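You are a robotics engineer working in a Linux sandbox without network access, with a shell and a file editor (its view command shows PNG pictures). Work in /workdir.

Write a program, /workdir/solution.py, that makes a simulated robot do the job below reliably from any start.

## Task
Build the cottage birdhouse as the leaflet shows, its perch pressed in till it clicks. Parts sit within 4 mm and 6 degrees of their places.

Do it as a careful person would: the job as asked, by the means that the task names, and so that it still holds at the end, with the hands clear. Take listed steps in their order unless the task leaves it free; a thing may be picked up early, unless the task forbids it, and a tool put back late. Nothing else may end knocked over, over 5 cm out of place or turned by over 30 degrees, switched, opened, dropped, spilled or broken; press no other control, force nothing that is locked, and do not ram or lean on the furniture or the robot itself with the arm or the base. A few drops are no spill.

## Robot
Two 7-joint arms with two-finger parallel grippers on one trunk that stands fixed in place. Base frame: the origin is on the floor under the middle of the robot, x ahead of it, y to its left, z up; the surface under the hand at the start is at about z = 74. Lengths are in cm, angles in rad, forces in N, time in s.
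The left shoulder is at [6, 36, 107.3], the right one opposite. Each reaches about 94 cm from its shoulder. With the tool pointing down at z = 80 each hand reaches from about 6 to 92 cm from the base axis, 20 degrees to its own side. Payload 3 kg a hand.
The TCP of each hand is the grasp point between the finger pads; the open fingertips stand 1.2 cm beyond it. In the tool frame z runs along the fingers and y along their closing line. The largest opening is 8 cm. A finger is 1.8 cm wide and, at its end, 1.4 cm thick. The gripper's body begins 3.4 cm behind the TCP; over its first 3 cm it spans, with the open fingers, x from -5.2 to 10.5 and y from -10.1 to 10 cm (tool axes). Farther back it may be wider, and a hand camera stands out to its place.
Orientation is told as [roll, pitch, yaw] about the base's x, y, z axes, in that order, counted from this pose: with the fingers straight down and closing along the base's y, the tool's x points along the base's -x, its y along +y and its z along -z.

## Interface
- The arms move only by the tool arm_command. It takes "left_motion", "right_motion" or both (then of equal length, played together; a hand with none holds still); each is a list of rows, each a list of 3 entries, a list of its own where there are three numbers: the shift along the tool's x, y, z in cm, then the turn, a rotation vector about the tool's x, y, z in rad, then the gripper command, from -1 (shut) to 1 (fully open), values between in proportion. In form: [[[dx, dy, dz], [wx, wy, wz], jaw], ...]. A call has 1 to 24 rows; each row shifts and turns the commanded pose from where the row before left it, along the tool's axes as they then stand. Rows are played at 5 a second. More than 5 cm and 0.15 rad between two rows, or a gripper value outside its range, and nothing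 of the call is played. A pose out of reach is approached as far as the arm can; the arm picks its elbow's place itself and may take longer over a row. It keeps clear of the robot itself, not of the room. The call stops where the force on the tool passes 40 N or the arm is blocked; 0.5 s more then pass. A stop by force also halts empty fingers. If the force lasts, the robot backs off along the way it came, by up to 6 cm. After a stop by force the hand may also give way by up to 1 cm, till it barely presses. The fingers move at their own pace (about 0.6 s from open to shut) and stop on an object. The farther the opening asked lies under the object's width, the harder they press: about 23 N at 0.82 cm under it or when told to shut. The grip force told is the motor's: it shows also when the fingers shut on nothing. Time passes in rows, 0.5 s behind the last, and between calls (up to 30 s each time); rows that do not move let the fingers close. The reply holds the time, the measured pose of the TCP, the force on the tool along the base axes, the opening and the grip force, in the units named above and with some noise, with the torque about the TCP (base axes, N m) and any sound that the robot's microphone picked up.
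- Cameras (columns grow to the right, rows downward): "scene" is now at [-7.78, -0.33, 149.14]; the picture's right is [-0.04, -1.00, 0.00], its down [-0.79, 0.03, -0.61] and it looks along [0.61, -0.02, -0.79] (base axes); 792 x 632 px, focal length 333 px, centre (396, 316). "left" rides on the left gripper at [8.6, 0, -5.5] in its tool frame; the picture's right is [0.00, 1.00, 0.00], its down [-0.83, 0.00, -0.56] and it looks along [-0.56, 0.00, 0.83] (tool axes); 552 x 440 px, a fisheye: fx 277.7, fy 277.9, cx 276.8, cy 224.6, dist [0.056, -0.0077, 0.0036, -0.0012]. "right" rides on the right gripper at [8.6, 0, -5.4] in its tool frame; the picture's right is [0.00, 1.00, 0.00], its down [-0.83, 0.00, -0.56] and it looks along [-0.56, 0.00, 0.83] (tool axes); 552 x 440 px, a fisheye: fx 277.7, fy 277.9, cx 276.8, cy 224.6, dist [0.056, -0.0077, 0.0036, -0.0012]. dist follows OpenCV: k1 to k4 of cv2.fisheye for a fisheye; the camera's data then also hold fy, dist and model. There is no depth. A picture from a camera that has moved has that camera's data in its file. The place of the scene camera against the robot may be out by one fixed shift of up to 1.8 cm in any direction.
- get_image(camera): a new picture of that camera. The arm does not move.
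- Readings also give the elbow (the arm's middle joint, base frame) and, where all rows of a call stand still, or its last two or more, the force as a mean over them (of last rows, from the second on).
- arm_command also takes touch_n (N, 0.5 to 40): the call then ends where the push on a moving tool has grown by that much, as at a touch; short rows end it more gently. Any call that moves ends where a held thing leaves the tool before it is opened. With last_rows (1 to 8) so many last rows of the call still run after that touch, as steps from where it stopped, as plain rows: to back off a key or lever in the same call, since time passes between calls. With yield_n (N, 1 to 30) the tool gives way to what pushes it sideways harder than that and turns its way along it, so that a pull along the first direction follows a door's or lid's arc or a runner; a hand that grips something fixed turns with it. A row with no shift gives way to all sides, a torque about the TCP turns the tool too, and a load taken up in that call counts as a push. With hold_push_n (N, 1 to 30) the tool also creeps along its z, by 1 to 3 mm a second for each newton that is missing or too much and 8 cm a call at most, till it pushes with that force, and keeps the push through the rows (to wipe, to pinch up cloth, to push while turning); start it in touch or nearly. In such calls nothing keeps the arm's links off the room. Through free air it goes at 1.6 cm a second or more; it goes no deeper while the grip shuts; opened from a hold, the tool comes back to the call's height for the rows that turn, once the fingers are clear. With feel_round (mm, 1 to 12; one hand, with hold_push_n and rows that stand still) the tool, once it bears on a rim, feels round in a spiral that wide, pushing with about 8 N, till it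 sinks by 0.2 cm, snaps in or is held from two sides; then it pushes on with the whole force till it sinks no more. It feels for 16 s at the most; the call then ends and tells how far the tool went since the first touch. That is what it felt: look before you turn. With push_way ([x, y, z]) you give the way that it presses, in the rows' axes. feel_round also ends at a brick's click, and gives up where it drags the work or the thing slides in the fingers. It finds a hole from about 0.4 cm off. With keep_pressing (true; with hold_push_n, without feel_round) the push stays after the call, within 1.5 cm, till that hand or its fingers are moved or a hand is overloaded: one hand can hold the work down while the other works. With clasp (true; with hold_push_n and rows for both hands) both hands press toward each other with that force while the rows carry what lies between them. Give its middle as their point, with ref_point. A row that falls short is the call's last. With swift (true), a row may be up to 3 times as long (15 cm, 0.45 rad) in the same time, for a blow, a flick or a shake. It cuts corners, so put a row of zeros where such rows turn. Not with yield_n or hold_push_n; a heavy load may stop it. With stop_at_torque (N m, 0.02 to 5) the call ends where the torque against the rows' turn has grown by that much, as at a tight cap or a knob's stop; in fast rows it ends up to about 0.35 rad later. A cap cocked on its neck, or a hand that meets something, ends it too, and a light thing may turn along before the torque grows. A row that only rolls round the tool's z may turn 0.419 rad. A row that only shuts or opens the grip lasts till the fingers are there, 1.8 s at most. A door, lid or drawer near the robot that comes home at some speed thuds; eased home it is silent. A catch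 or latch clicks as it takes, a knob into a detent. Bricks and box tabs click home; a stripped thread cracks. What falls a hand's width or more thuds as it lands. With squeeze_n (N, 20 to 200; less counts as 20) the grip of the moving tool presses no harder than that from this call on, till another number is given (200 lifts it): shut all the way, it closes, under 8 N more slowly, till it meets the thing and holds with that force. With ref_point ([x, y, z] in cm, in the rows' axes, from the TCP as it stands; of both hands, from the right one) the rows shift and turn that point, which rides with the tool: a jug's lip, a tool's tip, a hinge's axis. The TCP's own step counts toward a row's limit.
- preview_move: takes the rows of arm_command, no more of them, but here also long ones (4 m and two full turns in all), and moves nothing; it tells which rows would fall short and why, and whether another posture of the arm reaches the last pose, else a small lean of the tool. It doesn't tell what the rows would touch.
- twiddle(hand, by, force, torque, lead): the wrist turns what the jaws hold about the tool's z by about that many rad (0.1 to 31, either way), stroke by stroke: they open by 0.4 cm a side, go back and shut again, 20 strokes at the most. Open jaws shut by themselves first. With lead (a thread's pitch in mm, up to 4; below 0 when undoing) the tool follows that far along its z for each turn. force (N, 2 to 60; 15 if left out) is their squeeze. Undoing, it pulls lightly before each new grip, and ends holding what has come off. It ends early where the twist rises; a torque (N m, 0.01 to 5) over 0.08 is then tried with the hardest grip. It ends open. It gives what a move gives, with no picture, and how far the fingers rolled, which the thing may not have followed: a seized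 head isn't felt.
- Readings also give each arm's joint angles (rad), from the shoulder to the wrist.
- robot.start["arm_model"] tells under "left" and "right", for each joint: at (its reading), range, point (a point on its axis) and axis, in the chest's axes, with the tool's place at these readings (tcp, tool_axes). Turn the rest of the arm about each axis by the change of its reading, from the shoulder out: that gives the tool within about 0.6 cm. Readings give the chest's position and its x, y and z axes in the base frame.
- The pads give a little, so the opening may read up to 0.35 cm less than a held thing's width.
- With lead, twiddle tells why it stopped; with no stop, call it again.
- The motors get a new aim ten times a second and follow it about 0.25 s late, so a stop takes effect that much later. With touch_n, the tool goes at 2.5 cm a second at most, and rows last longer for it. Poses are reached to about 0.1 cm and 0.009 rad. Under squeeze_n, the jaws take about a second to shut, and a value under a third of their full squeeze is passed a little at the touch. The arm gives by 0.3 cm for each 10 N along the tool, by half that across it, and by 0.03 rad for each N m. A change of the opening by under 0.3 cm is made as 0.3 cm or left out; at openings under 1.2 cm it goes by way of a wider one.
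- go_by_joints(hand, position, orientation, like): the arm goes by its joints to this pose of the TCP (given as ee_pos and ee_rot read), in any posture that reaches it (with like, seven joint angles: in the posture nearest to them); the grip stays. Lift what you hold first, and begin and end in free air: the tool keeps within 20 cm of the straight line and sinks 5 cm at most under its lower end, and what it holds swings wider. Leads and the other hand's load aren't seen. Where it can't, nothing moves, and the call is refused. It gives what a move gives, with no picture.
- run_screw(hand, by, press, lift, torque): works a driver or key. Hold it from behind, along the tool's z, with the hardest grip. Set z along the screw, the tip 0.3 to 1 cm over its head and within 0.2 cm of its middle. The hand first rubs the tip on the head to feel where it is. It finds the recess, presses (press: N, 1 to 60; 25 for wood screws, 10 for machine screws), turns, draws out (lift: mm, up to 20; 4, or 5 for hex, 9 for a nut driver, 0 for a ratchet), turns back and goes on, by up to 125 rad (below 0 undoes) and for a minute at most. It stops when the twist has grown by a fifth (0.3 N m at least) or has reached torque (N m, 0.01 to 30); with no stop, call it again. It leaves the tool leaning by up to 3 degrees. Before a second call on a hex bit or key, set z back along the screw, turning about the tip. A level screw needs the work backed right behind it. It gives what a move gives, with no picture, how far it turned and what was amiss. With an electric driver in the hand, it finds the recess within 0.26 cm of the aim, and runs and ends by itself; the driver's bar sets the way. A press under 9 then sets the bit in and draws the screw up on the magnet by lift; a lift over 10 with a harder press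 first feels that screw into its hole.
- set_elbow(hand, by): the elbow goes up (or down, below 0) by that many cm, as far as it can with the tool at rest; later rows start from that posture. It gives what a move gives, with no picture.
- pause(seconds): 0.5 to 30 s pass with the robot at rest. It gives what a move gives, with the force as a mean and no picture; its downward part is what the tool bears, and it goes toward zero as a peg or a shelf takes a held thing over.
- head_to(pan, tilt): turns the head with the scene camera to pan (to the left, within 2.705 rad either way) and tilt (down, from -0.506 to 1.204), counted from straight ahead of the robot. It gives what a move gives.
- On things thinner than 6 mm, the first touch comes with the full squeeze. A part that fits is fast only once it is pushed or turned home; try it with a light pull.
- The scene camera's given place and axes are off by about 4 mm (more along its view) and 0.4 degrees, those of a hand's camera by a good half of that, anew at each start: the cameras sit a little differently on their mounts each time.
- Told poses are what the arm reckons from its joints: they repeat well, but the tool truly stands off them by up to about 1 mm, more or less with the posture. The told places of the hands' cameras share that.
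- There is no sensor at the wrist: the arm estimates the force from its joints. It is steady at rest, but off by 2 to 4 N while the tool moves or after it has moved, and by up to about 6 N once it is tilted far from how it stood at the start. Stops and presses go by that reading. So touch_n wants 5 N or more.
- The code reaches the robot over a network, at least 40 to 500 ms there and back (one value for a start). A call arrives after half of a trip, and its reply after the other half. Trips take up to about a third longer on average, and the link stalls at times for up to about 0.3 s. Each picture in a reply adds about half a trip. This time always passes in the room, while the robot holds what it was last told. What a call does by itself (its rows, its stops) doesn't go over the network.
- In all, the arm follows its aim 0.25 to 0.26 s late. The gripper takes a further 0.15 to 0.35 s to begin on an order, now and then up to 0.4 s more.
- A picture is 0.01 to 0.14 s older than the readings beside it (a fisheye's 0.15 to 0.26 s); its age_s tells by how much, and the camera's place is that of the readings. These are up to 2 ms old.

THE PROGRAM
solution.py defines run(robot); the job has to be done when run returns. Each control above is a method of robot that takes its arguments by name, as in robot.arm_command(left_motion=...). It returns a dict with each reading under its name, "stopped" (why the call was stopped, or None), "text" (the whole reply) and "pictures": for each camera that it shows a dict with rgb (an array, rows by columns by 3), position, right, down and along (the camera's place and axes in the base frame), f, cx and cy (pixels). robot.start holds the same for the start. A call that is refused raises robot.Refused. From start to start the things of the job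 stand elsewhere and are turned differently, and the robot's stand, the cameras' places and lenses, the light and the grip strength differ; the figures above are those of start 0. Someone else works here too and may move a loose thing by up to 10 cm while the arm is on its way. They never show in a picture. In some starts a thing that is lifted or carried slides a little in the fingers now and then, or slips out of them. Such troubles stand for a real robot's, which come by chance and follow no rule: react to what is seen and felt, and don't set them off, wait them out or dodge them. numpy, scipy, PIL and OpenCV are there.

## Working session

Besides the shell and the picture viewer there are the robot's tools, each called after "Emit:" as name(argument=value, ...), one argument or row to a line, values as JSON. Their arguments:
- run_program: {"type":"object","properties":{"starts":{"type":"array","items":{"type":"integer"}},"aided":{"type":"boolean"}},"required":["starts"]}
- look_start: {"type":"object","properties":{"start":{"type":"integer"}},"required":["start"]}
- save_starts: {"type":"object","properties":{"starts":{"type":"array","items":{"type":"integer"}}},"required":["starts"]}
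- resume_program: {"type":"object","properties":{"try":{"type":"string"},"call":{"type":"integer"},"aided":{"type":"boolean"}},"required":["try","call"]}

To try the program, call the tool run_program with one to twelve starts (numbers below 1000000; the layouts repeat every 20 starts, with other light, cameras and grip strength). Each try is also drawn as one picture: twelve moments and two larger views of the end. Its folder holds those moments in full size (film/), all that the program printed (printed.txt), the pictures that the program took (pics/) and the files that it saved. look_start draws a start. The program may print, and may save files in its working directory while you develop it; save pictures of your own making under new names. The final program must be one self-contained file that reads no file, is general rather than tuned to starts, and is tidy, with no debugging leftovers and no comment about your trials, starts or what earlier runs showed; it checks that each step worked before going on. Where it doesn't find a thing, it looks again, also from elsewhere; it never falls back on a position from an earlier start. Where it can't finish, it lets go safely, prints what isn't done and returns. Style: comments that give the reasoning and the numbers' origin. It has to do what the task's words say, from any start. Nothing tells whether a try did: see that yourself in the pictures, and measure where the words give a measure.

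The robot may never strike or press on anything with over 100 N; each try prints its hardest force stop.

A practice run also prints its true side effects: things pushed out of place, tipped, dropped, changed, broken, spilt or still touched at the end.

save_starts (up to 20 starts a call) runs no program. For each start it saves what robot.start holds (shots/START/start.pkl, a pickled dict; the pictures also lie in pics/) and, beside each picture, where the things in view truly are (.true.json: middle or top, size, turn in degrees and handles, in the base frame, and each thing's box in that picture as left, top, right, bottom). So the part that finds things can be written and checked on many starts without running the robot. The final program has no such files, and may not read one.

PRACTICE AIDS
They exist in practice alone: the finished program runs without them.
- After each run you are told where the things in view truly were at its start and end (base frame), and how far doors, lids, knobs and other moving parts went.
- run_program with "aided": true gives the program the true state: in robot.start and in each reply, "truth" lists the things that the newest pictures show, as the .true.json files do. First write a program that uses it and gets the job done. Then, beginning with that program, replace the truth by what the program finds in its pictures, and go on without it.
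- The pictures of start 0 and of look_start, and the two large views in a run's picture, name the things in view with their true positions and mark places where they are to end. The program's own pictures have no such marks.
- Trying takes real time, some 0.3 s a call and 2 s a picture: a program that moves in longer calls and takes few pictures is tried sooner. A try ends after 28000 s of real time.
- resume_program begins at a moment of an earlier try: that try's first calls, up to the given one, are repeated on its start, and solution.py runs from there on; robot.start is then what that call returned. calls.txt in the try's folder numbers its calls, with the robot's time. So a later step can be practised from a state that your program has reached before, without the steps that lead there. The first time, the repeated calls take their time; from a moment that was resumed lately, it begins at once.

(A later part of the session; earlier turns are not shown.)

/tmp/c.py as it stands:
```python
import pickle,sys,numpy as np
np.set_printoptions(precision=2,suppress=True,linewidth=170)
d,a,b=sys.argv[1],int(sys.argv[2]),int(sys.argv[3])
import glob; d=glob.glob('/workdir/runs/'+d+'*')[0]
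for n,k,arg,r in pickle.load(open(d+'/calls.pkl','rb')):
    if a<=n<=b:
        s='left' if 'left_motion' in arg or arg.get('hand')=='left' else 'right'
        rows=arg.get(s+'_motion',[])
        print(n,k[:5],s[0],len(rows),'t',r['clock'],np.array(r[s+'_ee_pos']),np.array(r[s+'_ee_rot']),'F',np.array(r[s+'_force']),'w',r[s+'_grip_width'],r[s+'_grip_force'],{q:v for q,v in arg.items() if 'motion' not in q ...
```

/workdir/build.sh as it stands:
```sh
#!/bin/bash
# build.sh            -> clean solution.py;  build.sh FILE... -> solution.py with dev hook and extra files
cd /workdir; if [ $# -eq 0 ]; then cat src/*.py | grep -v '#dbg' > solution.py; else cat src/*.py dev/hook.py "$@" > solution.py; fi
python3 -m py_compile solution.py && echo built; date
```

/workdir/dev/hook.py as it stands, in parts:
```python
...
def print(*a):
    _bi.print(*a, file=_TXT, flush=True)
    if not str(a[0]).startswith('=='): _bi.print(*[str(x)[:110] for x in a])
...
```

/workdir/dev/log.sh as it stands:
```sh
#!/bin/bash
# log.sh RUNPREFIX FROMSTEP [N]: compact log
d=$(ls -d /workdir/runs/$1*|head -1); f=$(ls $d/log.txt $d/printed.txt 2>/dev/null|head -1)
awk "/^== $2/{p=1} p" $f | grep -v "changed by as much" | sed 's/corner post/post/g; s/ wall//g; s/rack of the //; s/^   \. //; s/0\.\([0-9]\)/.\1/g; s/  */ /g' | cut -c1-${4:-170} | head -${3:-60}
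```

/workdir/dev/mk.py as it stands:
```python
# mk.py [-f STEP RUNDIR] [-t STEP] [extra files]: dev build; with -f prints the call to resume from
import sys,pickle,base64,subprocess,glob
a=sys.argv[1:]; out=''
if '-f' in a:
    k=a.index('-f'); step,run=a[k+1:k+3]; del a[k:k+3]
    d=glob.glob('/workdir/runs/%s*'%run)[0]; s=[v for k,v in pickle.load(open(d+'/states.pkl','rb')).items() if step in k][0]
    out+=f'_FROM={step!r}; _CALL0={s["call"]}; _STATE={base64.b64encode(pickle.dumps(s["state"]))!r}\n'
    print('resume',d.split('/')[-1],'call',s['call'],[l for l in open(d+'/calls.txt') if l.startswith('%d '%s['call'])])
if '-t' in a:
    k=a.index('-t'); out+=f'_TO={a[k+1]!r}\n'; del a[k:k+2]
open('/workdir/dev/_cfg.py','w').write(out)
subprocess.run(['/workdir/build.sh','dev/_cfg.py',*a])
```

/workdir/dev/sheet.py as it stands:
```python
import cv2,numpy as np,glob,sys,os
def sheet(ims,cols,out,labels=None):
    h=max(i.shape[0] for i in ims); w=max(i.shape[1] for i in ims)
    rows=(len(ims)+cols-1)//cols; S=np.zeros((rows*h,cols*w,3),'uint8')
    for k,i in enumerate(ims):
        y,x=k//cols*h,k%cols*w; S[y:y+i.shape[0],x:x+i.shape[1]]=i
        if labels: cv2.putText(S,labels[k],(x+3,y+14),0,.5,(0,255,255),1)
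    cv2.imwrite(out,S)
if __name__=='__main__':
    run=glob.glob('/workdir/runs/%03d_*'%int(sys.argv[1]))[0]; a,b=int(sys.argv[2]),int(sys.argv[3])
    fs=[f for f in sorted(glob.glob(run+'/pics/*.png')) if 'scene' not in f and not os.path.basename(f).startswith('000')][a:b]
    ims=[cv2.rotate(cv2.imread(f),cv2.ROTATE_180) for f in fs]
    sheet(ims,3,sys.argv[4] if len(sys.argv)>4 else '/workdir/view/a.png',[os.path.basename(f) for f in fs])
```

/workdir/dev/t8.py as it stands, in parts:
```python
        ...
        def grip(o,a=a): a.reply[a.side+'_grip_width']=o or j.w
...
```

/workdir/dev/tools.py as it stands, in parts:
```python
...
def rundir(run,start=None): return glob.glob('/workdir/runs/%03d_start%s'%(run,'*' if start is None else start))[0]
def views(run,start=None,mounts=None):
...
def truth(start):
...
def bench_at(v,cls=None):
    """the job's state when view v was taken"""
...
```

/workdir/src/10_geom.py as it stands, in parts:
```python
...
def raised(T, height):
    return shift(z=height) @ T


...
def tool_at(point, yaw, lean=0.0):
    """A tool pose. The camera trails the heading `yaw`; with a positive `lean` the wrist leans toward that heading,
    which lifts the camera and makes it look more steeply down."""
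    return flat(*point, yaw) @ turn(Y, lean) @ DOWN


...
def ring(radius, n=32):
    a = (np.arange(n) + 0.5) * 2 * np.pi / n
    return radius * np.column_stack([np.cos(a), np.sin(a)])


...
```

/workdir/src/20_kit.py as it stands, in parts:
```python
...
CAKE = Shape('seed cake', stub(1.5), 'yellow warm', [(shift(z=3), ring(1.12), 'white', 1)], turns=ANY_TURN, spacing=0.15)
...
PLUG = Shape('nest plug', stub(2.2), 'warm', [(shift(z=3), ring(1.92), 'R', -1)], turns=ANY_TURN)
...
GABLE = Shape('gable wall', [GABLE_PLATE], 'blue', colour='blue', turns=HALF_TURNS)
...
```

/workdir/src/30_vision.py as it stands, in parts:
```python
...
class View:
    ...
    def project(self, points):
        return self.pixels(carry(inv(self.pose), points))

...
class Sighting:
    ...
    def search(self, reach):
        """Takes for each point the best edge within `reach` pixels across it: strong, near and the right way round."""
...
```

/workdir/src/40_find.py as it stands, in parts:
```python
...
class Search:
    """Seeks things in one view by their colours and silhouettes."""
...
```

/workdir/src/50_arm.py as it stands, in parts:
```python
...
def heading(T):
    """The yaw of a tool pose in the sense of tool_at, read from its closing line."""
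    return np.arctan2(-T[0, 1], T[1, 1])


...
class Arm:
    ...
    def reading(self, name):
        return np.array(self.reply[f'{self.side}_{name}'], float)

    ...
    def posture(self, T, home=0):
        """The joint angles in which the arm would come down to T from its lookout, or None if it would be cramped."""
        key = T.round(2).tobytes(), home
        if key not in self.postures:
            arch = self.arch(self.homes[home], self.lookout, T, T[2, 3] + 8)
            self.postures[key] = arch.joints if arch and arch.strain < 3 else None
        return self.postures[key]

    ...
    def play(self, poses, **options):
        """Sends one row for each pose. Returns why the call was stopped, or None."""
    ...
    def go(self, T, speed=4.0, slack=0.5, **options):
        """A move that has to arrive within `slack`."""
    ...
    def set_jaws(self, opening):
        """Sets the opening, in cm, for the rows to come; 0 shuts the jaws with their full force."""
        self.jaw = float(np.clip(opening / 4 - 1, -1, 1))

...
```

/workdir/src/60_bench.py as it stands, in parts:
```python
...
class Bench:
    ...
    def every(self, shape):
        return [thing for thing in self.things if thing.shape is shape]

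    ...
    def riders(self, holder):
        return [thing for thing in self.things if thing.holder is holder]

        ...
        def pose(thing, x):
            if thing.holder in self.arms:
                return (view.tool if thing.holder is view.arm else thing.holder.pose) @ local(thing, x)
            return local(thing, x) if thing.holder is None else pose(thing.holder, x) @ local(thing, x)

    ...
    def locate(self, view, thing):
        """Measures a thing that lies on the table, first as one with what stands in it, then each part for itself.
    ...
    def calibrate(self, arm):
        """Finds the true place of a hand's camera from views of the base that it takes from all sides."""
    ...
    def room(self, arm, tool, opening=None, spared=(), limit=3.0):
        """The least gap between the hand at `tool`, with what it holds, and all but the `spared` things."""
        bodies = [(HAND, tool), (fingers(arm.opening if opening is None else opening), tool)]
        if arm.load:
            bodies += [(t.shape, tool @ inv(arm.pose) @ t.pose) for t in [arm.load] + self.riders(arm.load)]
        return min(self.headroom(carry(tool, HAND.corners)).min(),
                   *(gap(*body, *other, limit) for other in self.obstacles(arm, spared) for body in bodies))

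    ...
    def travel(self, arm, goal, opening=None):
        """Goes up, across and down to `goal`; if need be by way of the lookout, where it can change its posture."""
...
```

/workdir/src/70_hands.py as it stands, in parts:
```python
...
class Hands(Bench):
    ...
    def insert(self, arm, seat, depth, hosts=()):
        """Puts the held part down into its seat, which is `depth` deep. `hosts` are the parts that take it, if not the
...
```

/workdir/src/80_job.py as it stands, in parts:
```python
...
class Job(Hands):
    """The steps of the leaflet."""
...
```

```bash
cd /workdir; for f in runs/026*/log.txt; do echo "# $f"; grep "cycle\|fell\|trouble\|left the" $f | sed 's/   \. //; s/picket //; s/corner //; s/ wall//; s/nest //; s/seed //; s/arm_command stopped: stopped in//; s/: the held.*//' | python3 -c "
import sys,re
last=None;out=[]
for l in sys.stdin:
    l=re.sub(r'\s+',' ',l.strip())
    if l.startswith('cycle'):
        w=l.split(' ',3); key=(w[1],)
        m=[round(float(x),1) for x in re.findall(r'-?\d+\.?\d*',w[3])]
        if last and last[0]==key and max(abs(a-b) for a,b in zip(m,last[1]))<.25: continue
        last=(key,m); out.append(f'{w[1]}{w[2]}:{m}')
    else: out.append(l.replace('fell ','').replace('let go','lg'))
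print('; '.join(out))"; done
```

```text
# runs/026_start102/log.txt
call 56 row 9 (left hand); DROP fence cycle 0 t 7.3; slip fence from [44.9 -6.4 98.8] ([38.8, -16.1, 75.6], -55.0, 117); post0:[2.1, -0.2, 0.0, 6.0]; lg post from [ 53.8 16.1 103.6] ([53.9, 16.1, 79.9], -117.0, 0); gable0:[0.6, 0.2, -0.0, 6.0]; lg gable from [ 50.8 12.6 104.1] ([56.9, -8.5, 76.5], 66.0, 180); plug0:[4.3, 0.0, -0.0, 1.4]; lg plug from [ 45.5 -51.9 106.7] ([45.5, -51.9, 75.5], -102.0, 0); entrance0:[0.6, 0.0, -0.4, 6.0]; lg entrance from [ 40.1 16. 104.1] ([33.6, 14.3, 83.2], -99.0, 123); trouble the window does not stay put; cake0:[2.9, 0.1, 0.0, 1.4]; lg cake from [ 51.9 -17.1 106.7] ([49.6, -30.2, 75.5], 101.0, 90); fence0:[6.0, 0.6, 0.0, 2.0]; lg fence from [ 42.3 -9.4 105.9] ([38.8, -16.1, 75.6], -55.0, 117)
# runs/026_start107/log.txt
fence0:[5.9, 0.6, 0.0, 2.0]; call 59 row 11 (right hand); DROP fence cycle 2 t 21.1; slip fence from [ 52. -12.1 98.9] ([56.9, -21.5, 74.3], 104.0, 90); post0:[2.2, -0.0, -0.0, 4.3]; lg post from [ 52.3 12.5 103.5] ([52.4, 12.3, 79.9], -125.0, 0); gable0:[0.6, -0.2, 0.0, 6.0]; lg gable from [ 73.5 22.1 104.1] ([72.4, 39.0, 76.7], 119.0, 178); plug0:[4.3, -0.0, 0.0, 1.3]; plug2:[4.2, -0.0, -0.0, 1.7]; lg plug from [ 55.9 -30.7 106.6] ([55.9, -30.6, 77.5], 52.0, 0); trouble the entrance does not stay put; window0:[0.6, -0.1, 0.0, 4.2]; lg window from [ 60.2 23.8 103.8] ([53.0, 24.3, 74.3], -90.0, 180); cake0:[2.9, 0.1, -0.0, 1.6]; lg cake from [ 49.5 -24.2 106.6] ([49.6, -24.4, 77.5], -108.0, 0); fence0:[5.9, 0.7, 0.0, 2.0]; lg fence from [ 48.5 -22.1 105.8] ([56.9, -21.5, 74.3], 104.0, 90)
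# runs/026_start110/log.txt
fence0:[6.0, 0.7, -0.0, 2.0]; lg fence from [ 43. -26.7 105.9] ([45.4, -30.9, 77.4], -88.0, 0); post0:[2.2, -0.1, -0.0, 4.4]; lg post from [ 52.3 14. 103.6] ([52.6, 1.8, 75.1], -29.0, 90); gable0:[0.6, 0.0, -0.1, 6.0]; lg gable from [ 53.1 13. 104.1] ([55.0, -1.9, 76.5], 101.0, 180); plug0:[4.3, 0.1, -0.1, 1.3]; lg plug from [ 54.7 -23.8 106.6] ([50.6, -14.4, 75.5], 68.0, 180); entrance0:[0.6, 0.0, -0.4, 6.0]; lg entrance from [ 52. 12. 104.1] ([58.6, 0.3, 77.4], 54.0, 170); window0:[0.6, 0.1, -0.0, 4.2]; lg window from [ 50.5 18.8 103.8] ([56.6, 20.3, 76.9], -79.0, 0); cake0:[2.9, 0.1, 0.0, 1.3]; lg cake from [ 45.1 -39.9 106.6] ([42.7, -36.9, 77.5], 37.0, 90); fence0:[6.0, 0.7, -0.0, 2.0]; lg fence from [ 49.1 -20.2 105.9] ([45.7, -18.3, 74.3], -121.0, 90)
# runs/026_start117/log.txt
fence0:[6.0, 0.6, -0.0, 1.9]; fence1:[5.9, 0.7, -0.0, 2.2]; lg fence from [ 49.2 -25.9 105.8] ([46.0, -27.6, 74.3], -61.0, 90); trouble the left camera gets no good views of the base; trouble the left camera gets no good views of the base; plug0:[4.3, 0.0, 0.0, 1.3]; lg plug from [ 55.2 -52.1 106.7] ([54.9, -52.2, 75.5], -38.0, 0); trouble the left camera gets no good views of the base; trouble the left camera gets no good views of the base; cake0:[2.9, 0.1, 0.0, 1.4]; lg cake from [ 48.2 -22. 106.6] ([45.2, -11.4, 75.5], 167.0, 180); fence0:[6.0, 0.7, -0.1, 2.0]; lg fence from [ 48.9 -19.7 105.8] ([44.8, -17.6, 74.3], 102.0, 90)
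# runs/026_start122/log.txt
fence0:[6.0, 0.6, 0.0, 2.5]; fence1:[5.9, 0.9, -0.1, 3.1]; lg fence from [ 43.3 -11. 105.9] ([43.0, -11.3, 79.1], -27.0, 0); call 107 row 8 (left hand); DROP post cycle 0 t 10.3; slip post from [ 60.9 33.4 100.8] ([62.3, 34.5, 76.8], -15.0, 71); gable0:[0.6, 0.1, -0.1, 6.0]; lg gable from [ 48.7 13.7 104. ] ([41.9, -1.0, 76.7], 83.0, 163); plug0:[4.3, 0.0, 0.0, 1.4]; lg plug from [ 50.9 -18.8 106.6] ([50.8, -18.9, 75.5], -144.0, 0); entrance0:[0.6, 0.1, -0.5, 6.0]; lg entrance from [ 48.2 13. 104. ] ([60.5, 5.7, 76.6], -167.0, 12); window0:[0.6, 0.3, -0.0, 4.2]; lg window from [ 35.8 13.5 103.8] ([41.6, 11.6, 76.9], -107.0, 0); cake0:[2.9, 0.1, -0.0, 1.4]; lg cake from [ 52. -16.9 106.6] ([54.3, -13.2, 77.7], 149.0, 90); fence0:[6.0, 0.9, -0.0, 2.6]; lg fence from [ 48.5 4.2 105.9] ([48.6, 4.3, 79.1], -8.0, 0)
# runs/026_start123/log.txt
fence0:[6.0, 0.5, -0.1, 2.1]; lg fence from [ 49.5 -18.4 105.9] ([42.6, -8.2, 74.3], 162.0, 90); post0:[2.2, -0.1, 0.0, 4.3]; lg post from [ 56.3 18.7 103.6] ([65.6, 21.2, 75.1], -85.0, 90); gable0:[0.6, 0.2, -0.0, 7.1]; lg gable from [ 60. 11.3 104.1] ([63.8, 26.0, 76.5], 112.0, 165); plug0:[4.3, 0.0, 0.1, 1.4]; call 259 row 7 (right hand); DROP plug cycle 3 t 33.1; slip plug from [ 52.1 -25. 97.5] ([50.4, -38.2, 75.5], 49.0, 180); trouble the entrance does not stay put; window0:[0.6, 0.3, 0.0, 4.3]; lg window from [ 48.2 14.4 103.8] ([52.8, 13.9, 80.3], -104.0, 88); cake0:[2.9, 0.2, 0.1, 1.3]; lg cake from [ 52.6 -23.3 106.6] ([52.2, -23.1, 77.7], -5.0, 0); fence0:[6.0, 0.5, -0.0, 2.0]; lg fence from [ 47.3 -19.3 105.8] ([44.7, -21.3, 74.3], -52.0, 90)
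```

```bash
cd /workdir && python3 - <<'E'
import sys; sys.path.insert(0,'dev')
from tools import *
import re
ims=[]
for s,name in ((107,'window'),(110,'entrance'),(122,'entrance'),(110,'gable')):
    V=views(26,s); n=[int(l.split()[2]) for l in open(rundir(26,s)+'/log.txt') if 'shot' in l and name in l and 'noshot' not in l]
    if not n: continue
    v=V[n[0]]; im=np.clip(v.rgb[110:340,165:390,::-1]*1.15,0,255).astype('uint8'); ims.append(cv2.rotate(cv2.resize(im,None,fx=1.7,fy=1.7,interpolation=cv2.INTER_CUBIC),cv2.ROTATE_180))
cv2.imwrite('view/a.png',np.hstack(ims))
print([t for t in v.log['truth'] if 'gable' in t['name']])
E
```

```text
[{'name': 'gable wall', 'centre': [55.0, -1.9, 76.5], 'size': [9.7, 16.2, 0.6], 'yaw': 101.0, 'tilt': 180, 'foot_top_z': [76.2, 76.8]}]
```

View /workdir/view/a.png

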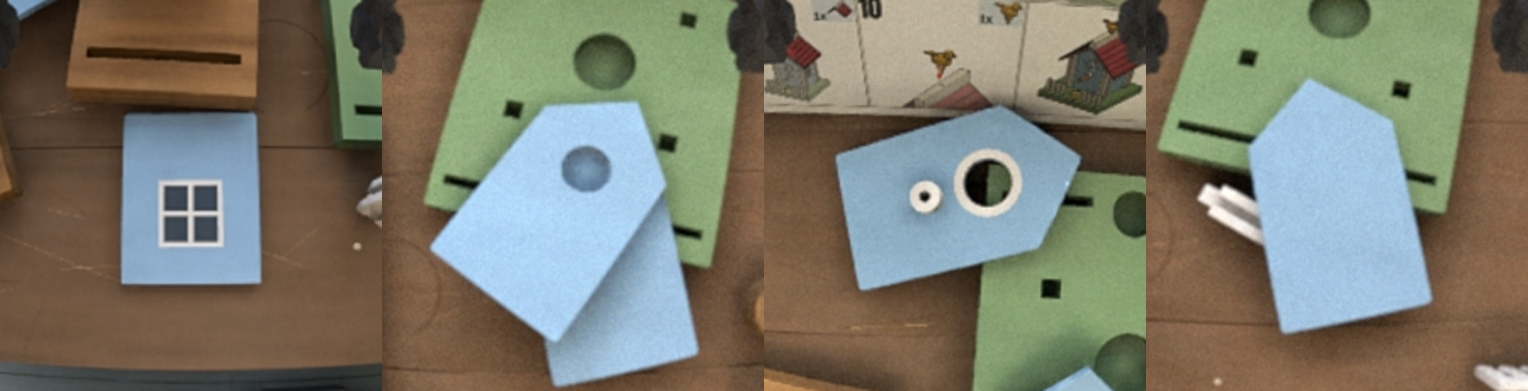

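```bash
cd /workdir && cat > dev/e_mu.py <<'E'
def _steps(self):
    def f():
        arm = self.right; self.calibrate(arm)
        for depth in (2.2,):
            opts = []
            for sx, sy in itertools.product((1, -1), (1, -1)):
                for h in (0, np.pi):
                    T = self.base.pose @ tool_at((sx * (10 - depth / 1.414), sy * (10.3 - depth / 1.414), -0.3), np.arctan2(sy, sx) + h)
                    if arm.posture(T) is not None: opts.append((abs(heading(T)) + 2 * (3 - self.room(arm, T, 8, [self.base])), T))
            T = min(opts, key=lambda o: o[0])[1]
            self.travel(arm, raised(T, 6), 8); arm.go(T, 0.6, touch_n=8)
            arm.set_jaws(0)
            for k in range(6):
                arm.play([arm.aim] * 2); print(arm.reading('grip_width'), arm.reading('grip_force'), arm.reading('force'))
            arm.grip(8); arm.go(raised(T, 6))
    return [('survey', self.survey), ('mu', f)]
Job.steps = _steps
E
python3 dev/mk.py dev/e_mu.py
```

```text
built
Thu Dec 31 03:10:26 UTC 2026
```

Emit:
run_program(
  starts=[110],
)

```text
start 110: the program ran to its end; ended at 102 s after 55 calls; force stops 1, the hardest at 40 N; side effects: none; picture: runs/027_start110/film.png
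truly, at the start (base frame, cm): birdhouse base middle [66.0, -1.8, 75.1], turned -103.0 degrees; nest plug middle [60.8, -52.3, 75.5], turned 88.0 degrees; seed cake middle [43.2, -47.4, 75.5], turned -7.0 degrees; corner post middle [39.2, 33.1, 80.8], turned -72.0 degrees; corner post middle [44.7, 34.8, 80.8], turned -72.0 degrees; corner post middle [50.3, 36.6, 80.8], turned -72.0 degrees; corner post middle [55.8, 38.3, 80.8], turned -72.0 degrees; window wall middle [44.1, 20.1, 80.3], turned -88.0 degrees; window wall middle [50.1, 20.4, 80.3], turned -88.0 degrees; entrance wall middle [55.7, 20.6, 82.9], turned -88.0 degrees; gable wall middle [61.8, 20.9, 82.9], turned -88.0 degrees; picket fence middle [40.2, -31.1, 77.4], turned -88.0 degrees; picket fence middle [45.4, -30.9, 77.4], turned -88.0 degrees; birdhouse roof middle [62.7, -29.1, 79.0], turned 117.0 degrees; carved finch middle [46.1, -43.9, 75.8], turned -77.0 degrees; perch middle [40.0, -16.7, 74.6], turned -84.0 degrees
truly, at the end (base frame, cm): birdhouse base middle [68.7, -0.4, 75.1], turned -104.0 degrees; nest plug middle [60.8, -52.3, 75.5], turned 88.0 degrees; seed cake middle [43.2, -47.4, 75.5], turned -7.0 degrees; corner post middle [39.2, 33.1, 80.8], turned -72.0 degrees; corner post middle [44.7, 34.8, 80.8], turned -72.0 degrees; corner post middle [50.3, 36.6, 80.8], turned -72.0 degrees; corner post middle [55.8, 38.3, 80.8], turned -72.0 degrees; window wall middle [44.1, 20.1, 80.3], turned -88.0 degrees; window wall middle [50.1, 20.4, 80.3], turned -88.0 degrees; entrance wall middle [55.7, 20.6, 82.9], turned -88.0 degrees; gable wall middle [61.8, 20.9, 82.9], turned -88.0 degrees; picket fence middle [40.2, -31.1, 77.4], turned -88.0 degrees; picket fence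 middle [45.4, -30.9, 77.4], turned -88.0 degrees; birdhouse roof middle [62.7, -29.1, 79.0], turned 117.0 degrees; carved finch middle [46.1, -43.9, 75.8], turned -77.0 degrees; perch middle [40.0, -16.7, 74.6], turned -84.0 degrees
3.87 0.1 [-0.7  0.4  0.2]
0.0 19.6 [-2.3 -0.7  1.5]
0.0 20.1 [-2.3 -0.6  1. ]
0.0 20.3 [-2.2 -0.6  0.9]
0.0 19.6 [-2.1 -0.8  0.9]
0.0 19.5 [-2.1 -0.7  1.2]
Not done: the click of the perch
```

```bash
cd /workdir && grep "stopped" runs/027*/log.txt | cut -c1-220; python3 /tmp/c.py 027 44 50 | cut -c1-190
```

```text
   . call 46 arm_command stopped: stopped in row 1 (right hand): the force on the tool passed its limit at 40 N (the readings are from after the stop); the commanded pose is now the measured one | []
44 arm_c r 5 t 81.8 [55.64 -8.1  81.9 ] [0.   0.   0.56] F [-0.4  0.6  1.3] w 8.0 0.1 {} 
45 arm_c r 13 t 85.5 [55.62 -8.05 75.84] [0.   0.   0.56] F [-0.9  1.   0.8] w 8.0 0.0 {'touch_n': 8} 
46 arm_c r 2 t 86.8 [55.59 -8.05 75.84] [0.01 0.01 0.57] F [-0.7  0.4  0.2] w 3.87 0.1 {} stopped in row 1 (right hand): the force on the to
47 arm_c r 2 t 87.9 [55.54 -8.06 75.83] [0.01 0.01 0.56] F [-2.3 -0.7  1.5] w 0.0 19.6 {} 
48 arm_c r 2 t 89.0 [55.54 -8.06 75.83] [0.01 0.01 0.56] F [-2.3 -0.6  1. ] w 0.0 20.1 {} 
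49 arm_c r 2 t 90.1 [55.54 -8.06 75.83] [0.01 0.01 0.56] F [-2.2 -0.6  0.9] w 0.0 20.3 {} 
50 arm_c r 2 t 91.2 [55.54 -8.06 75.83] [0.01 0.01 0.56] F [-2.1 -0.8  0.9] w 0.0 19.6 {} 
```

```bash
cd /workdir && bash dev/log.sh 025_start112 "gable" 9 220; python3 - <<'E'
import sys; sys.path.insert(0,'dev')
from tools import *
import re
V=views(25,112); L=open(rundir(25,112)+'/log.txt').read().split('== gable')[1]; n=int(re.search(r'fit (\d+)',L).group(1))
v=V[n]; b=bench_at(v); g=b.every(GABLE)[0]; b.locate(v,g.holder); k=[g.holder]+b.riders(g.holder)
cv2.imwrite('view/a.png',last(k=620,pad=15)); print(truth(112)['gable'][0][:3,3], g.pose[:3,3])
E
```

```text
== gable call 314 clock 721.7 665.1 cpu 49
plan gable left 1.6 0 [67.312 31.86 88.9 ] -83 -90
fit 47 | rack of thes .46 -.02 -.37 -.02 r 0 0 -17
fit 47 | rack of thes .93 .04 -.11 -.02 r 0 0 2 | window .87 -.07 -.01 -.00 r 6 0 -1 | gable .31 -.00 -.01 -.00 r 12 0 3
plan gable left 2.8 0 [67.114 28.801 88.1 ] -82 -90
fit 48 | gable .60 .01 .07 -.00 r 0 0 -52
width gable .59 [1.1 1.8 2. ] 37.8
slid [ .11 -.01 .46] -.05 [.46 .41 .16 .19 .37 .4 .15 .03]
fit 49 | base .99 .02 .05 -.00 r 0 1 -1
   . fit 47 | rack of the walls 0.46 -0.02 -0.37 -0.02 r 0 0 -17
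   . fit 47 | rack of the walls 0.93 0.04 -0.11 -0.02 r 0 0 2 | window wall 0.87 -0.07 -0.01 -0.00 r 6 0 -1 | gable wall 0.31 -0.00 -0.01 -0.00 r 12 0 3
[67.  31.3 74.8] [67.342 31.251 74.748]
```

View /workdir/view/a.png

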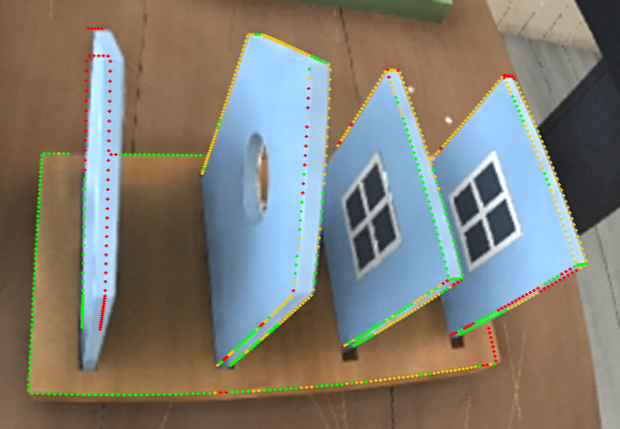

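```bash
cd /workdir && cat > dev/fallen.py <<'E'
import sys; sys.path.insert(0,'/workdir/dev')
from tools import *
def cases():
    out=[]
    for s in (102,107,110,117,122,123):
        V=views(26,s); cur=None
        for l in open(rundir(26,s)+'/log.txt'):
            if '. fell' in l: cur=[s,None,[]]; out.append(cur)
            if '. shot' in l: w=l.split(None,3); cur[1]=w[3].strip(); cur[2].append(V[int(w[2])])
    res=[]
    for s,name,vs in out:
        if not vs: continue
        v=vs[0]; key=name.split()[0 if 'wall' in name else -1]
        T=[t for u in vs for t in u.log['truth'] if key in t['name']]
        if not T: continue
        t=min(T,key=lambda t:np.linalg.norm(v.project(np.array(t['centre']))-v.centre)); res.append((s,_SH[name],vs,t))
    return res
import tools; _SH=tools._SHAPES
E
python3 - <<'E'
import sys; sys.path.insert(0,'dev')
from fallen import *
C=cases(); print(len(C)); ims=[]
for i,(s,sh,vs,t) in enumerate(C):
    if sh in (CAKE,PLUG):
        v=vs[-1]; c=v.project(np.array(t['centre'])).astype(int); im=np.clip(v.rgb[c[1]-36:c[1]+36,c[0]-36:c[0]+36,::-1]*1.15,0,255).astype('uint8'); im=cv2.rotate(cv2.resize(im,(180,180),interpolation=cv2.INTER_CUBIC),cv2.ROTATE_180)
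        cv2.putText(im,f"{i} t{t['tilt']}",(2,12),0,.45,(255,255,255),1); ims.append(im)
ims+=[ims[0]*0]*(-len(ims)%6)
cv2.imwrite('view/a.png',np.vstack([np.hstack(ims[k:k+6]) for k in range(0,len(ims),6)]))
E
```

```text
41
```

View /workdir/view/a.png

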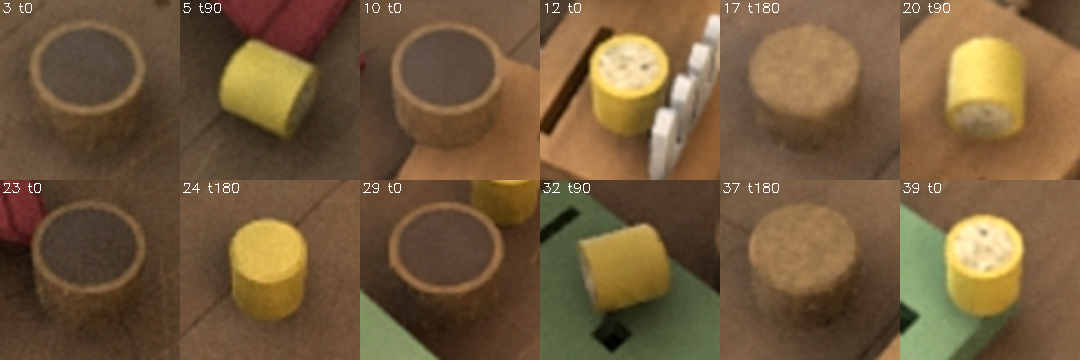

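```bash
cd /workdir && python3 - <<'E'
import sys; sys.path.insert(0,'dev')
from fallen import *
C=cases()
for i,(s,sh,vs,t) in enumerate(C):
    if sh is PLUG:
        for v in vs[:2]:
            b=bench_at(v); S=Search(v,b.table); c=np.array(t['centre']); eye=v.pose[:3,3]
            top=v.project(c+np.c_[ring(1.2,12),np.full(12,1.5)]); a=np.arctan2(*(eye-c)[1::-1])+np.linspace(-.9,.9,7)
            side=v.project(np.vstack([c+np.c_[2.2*np.cos(a),2.2*np.sin(a),np.full(7,z)] for z in (-.7,.3,1)]))
            f=lambda uv:np.percentile(S.logs[tuple(uv.round().astype(int).T[::-1])],[15,85],axis=0).T.round(2).ravel()
            print(i,t['tilt'],'top',f(top),'side',f(side))
E
```

```text
3 0 top [-0.15 -0.08  0.24  0.3  -0.29 -0.19] side [ 0.04  0.12 -0.4  -0.19 -0.84  0.23]
3 0 top [-0.12 -0.06  0.21  0.27 -0.36 -0.2 ] side [ 0.13  0.24 -0.75 -0.48 -1.28 -0.8 ]
10 0 top [-0.14 -0.07  0.23  0.31 -0.29  0.05] side [ 0.11  0.28 -0.6  -0.3  -0.21  0.34]
10 0 top [-0.1  -0.05  0.22  0.3  -0.29 -0.06] side [ 0.19  0.29 -0.78 -0.52 -0.72 -0.43]
17 180 top [-0.    0.03 -0.3  -0.26  0.6   0.86] side [ 0.09  0.14 -0.45 -0.26 -0.65 -0.02]
17 180 top [-0.01  0.01 -0.31 -0.27  0.68  0.92] side [ 0.09  0.17 -0.47 -0.31 -1.08 -0.31]
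23 0 top [-0.18 -0.07  0.25  0.31 -0.36 -0.15] side [-0.01  0.11 -0.35 -0.16 -0.49  0.11]
23 0 top [-0.12 -0.08  0.15  0.3  -0.45 -0.28] side [ 0.09  0.24 -0.77 -0.38 -1.32 -0.74]
29 0 top [-0.13 -0.04  0.28  0.32 -0.23 -0.04] side [ 0.    0.16 -0.37 -0.21 -0.69  0.1 ]
29 0 top [-0.06 -0.01  0.11  0.22 -0.27 -0.11] side [ 0.19  0.25 -0.76 -0.47 -1.28 -0.65]
37 180 top [-0.03  0.01 -0.28 -0.23  0.71  0.88] side [ 0.08  0.21 -0.46 -0.29 -0.91 -0.23]
37 180 top [-0.04  0.01 -0.28 -0.23  0.52  0.67] side [ 0.14  0.26 -0.64 -0.46 -1.49 -1.  ]
```

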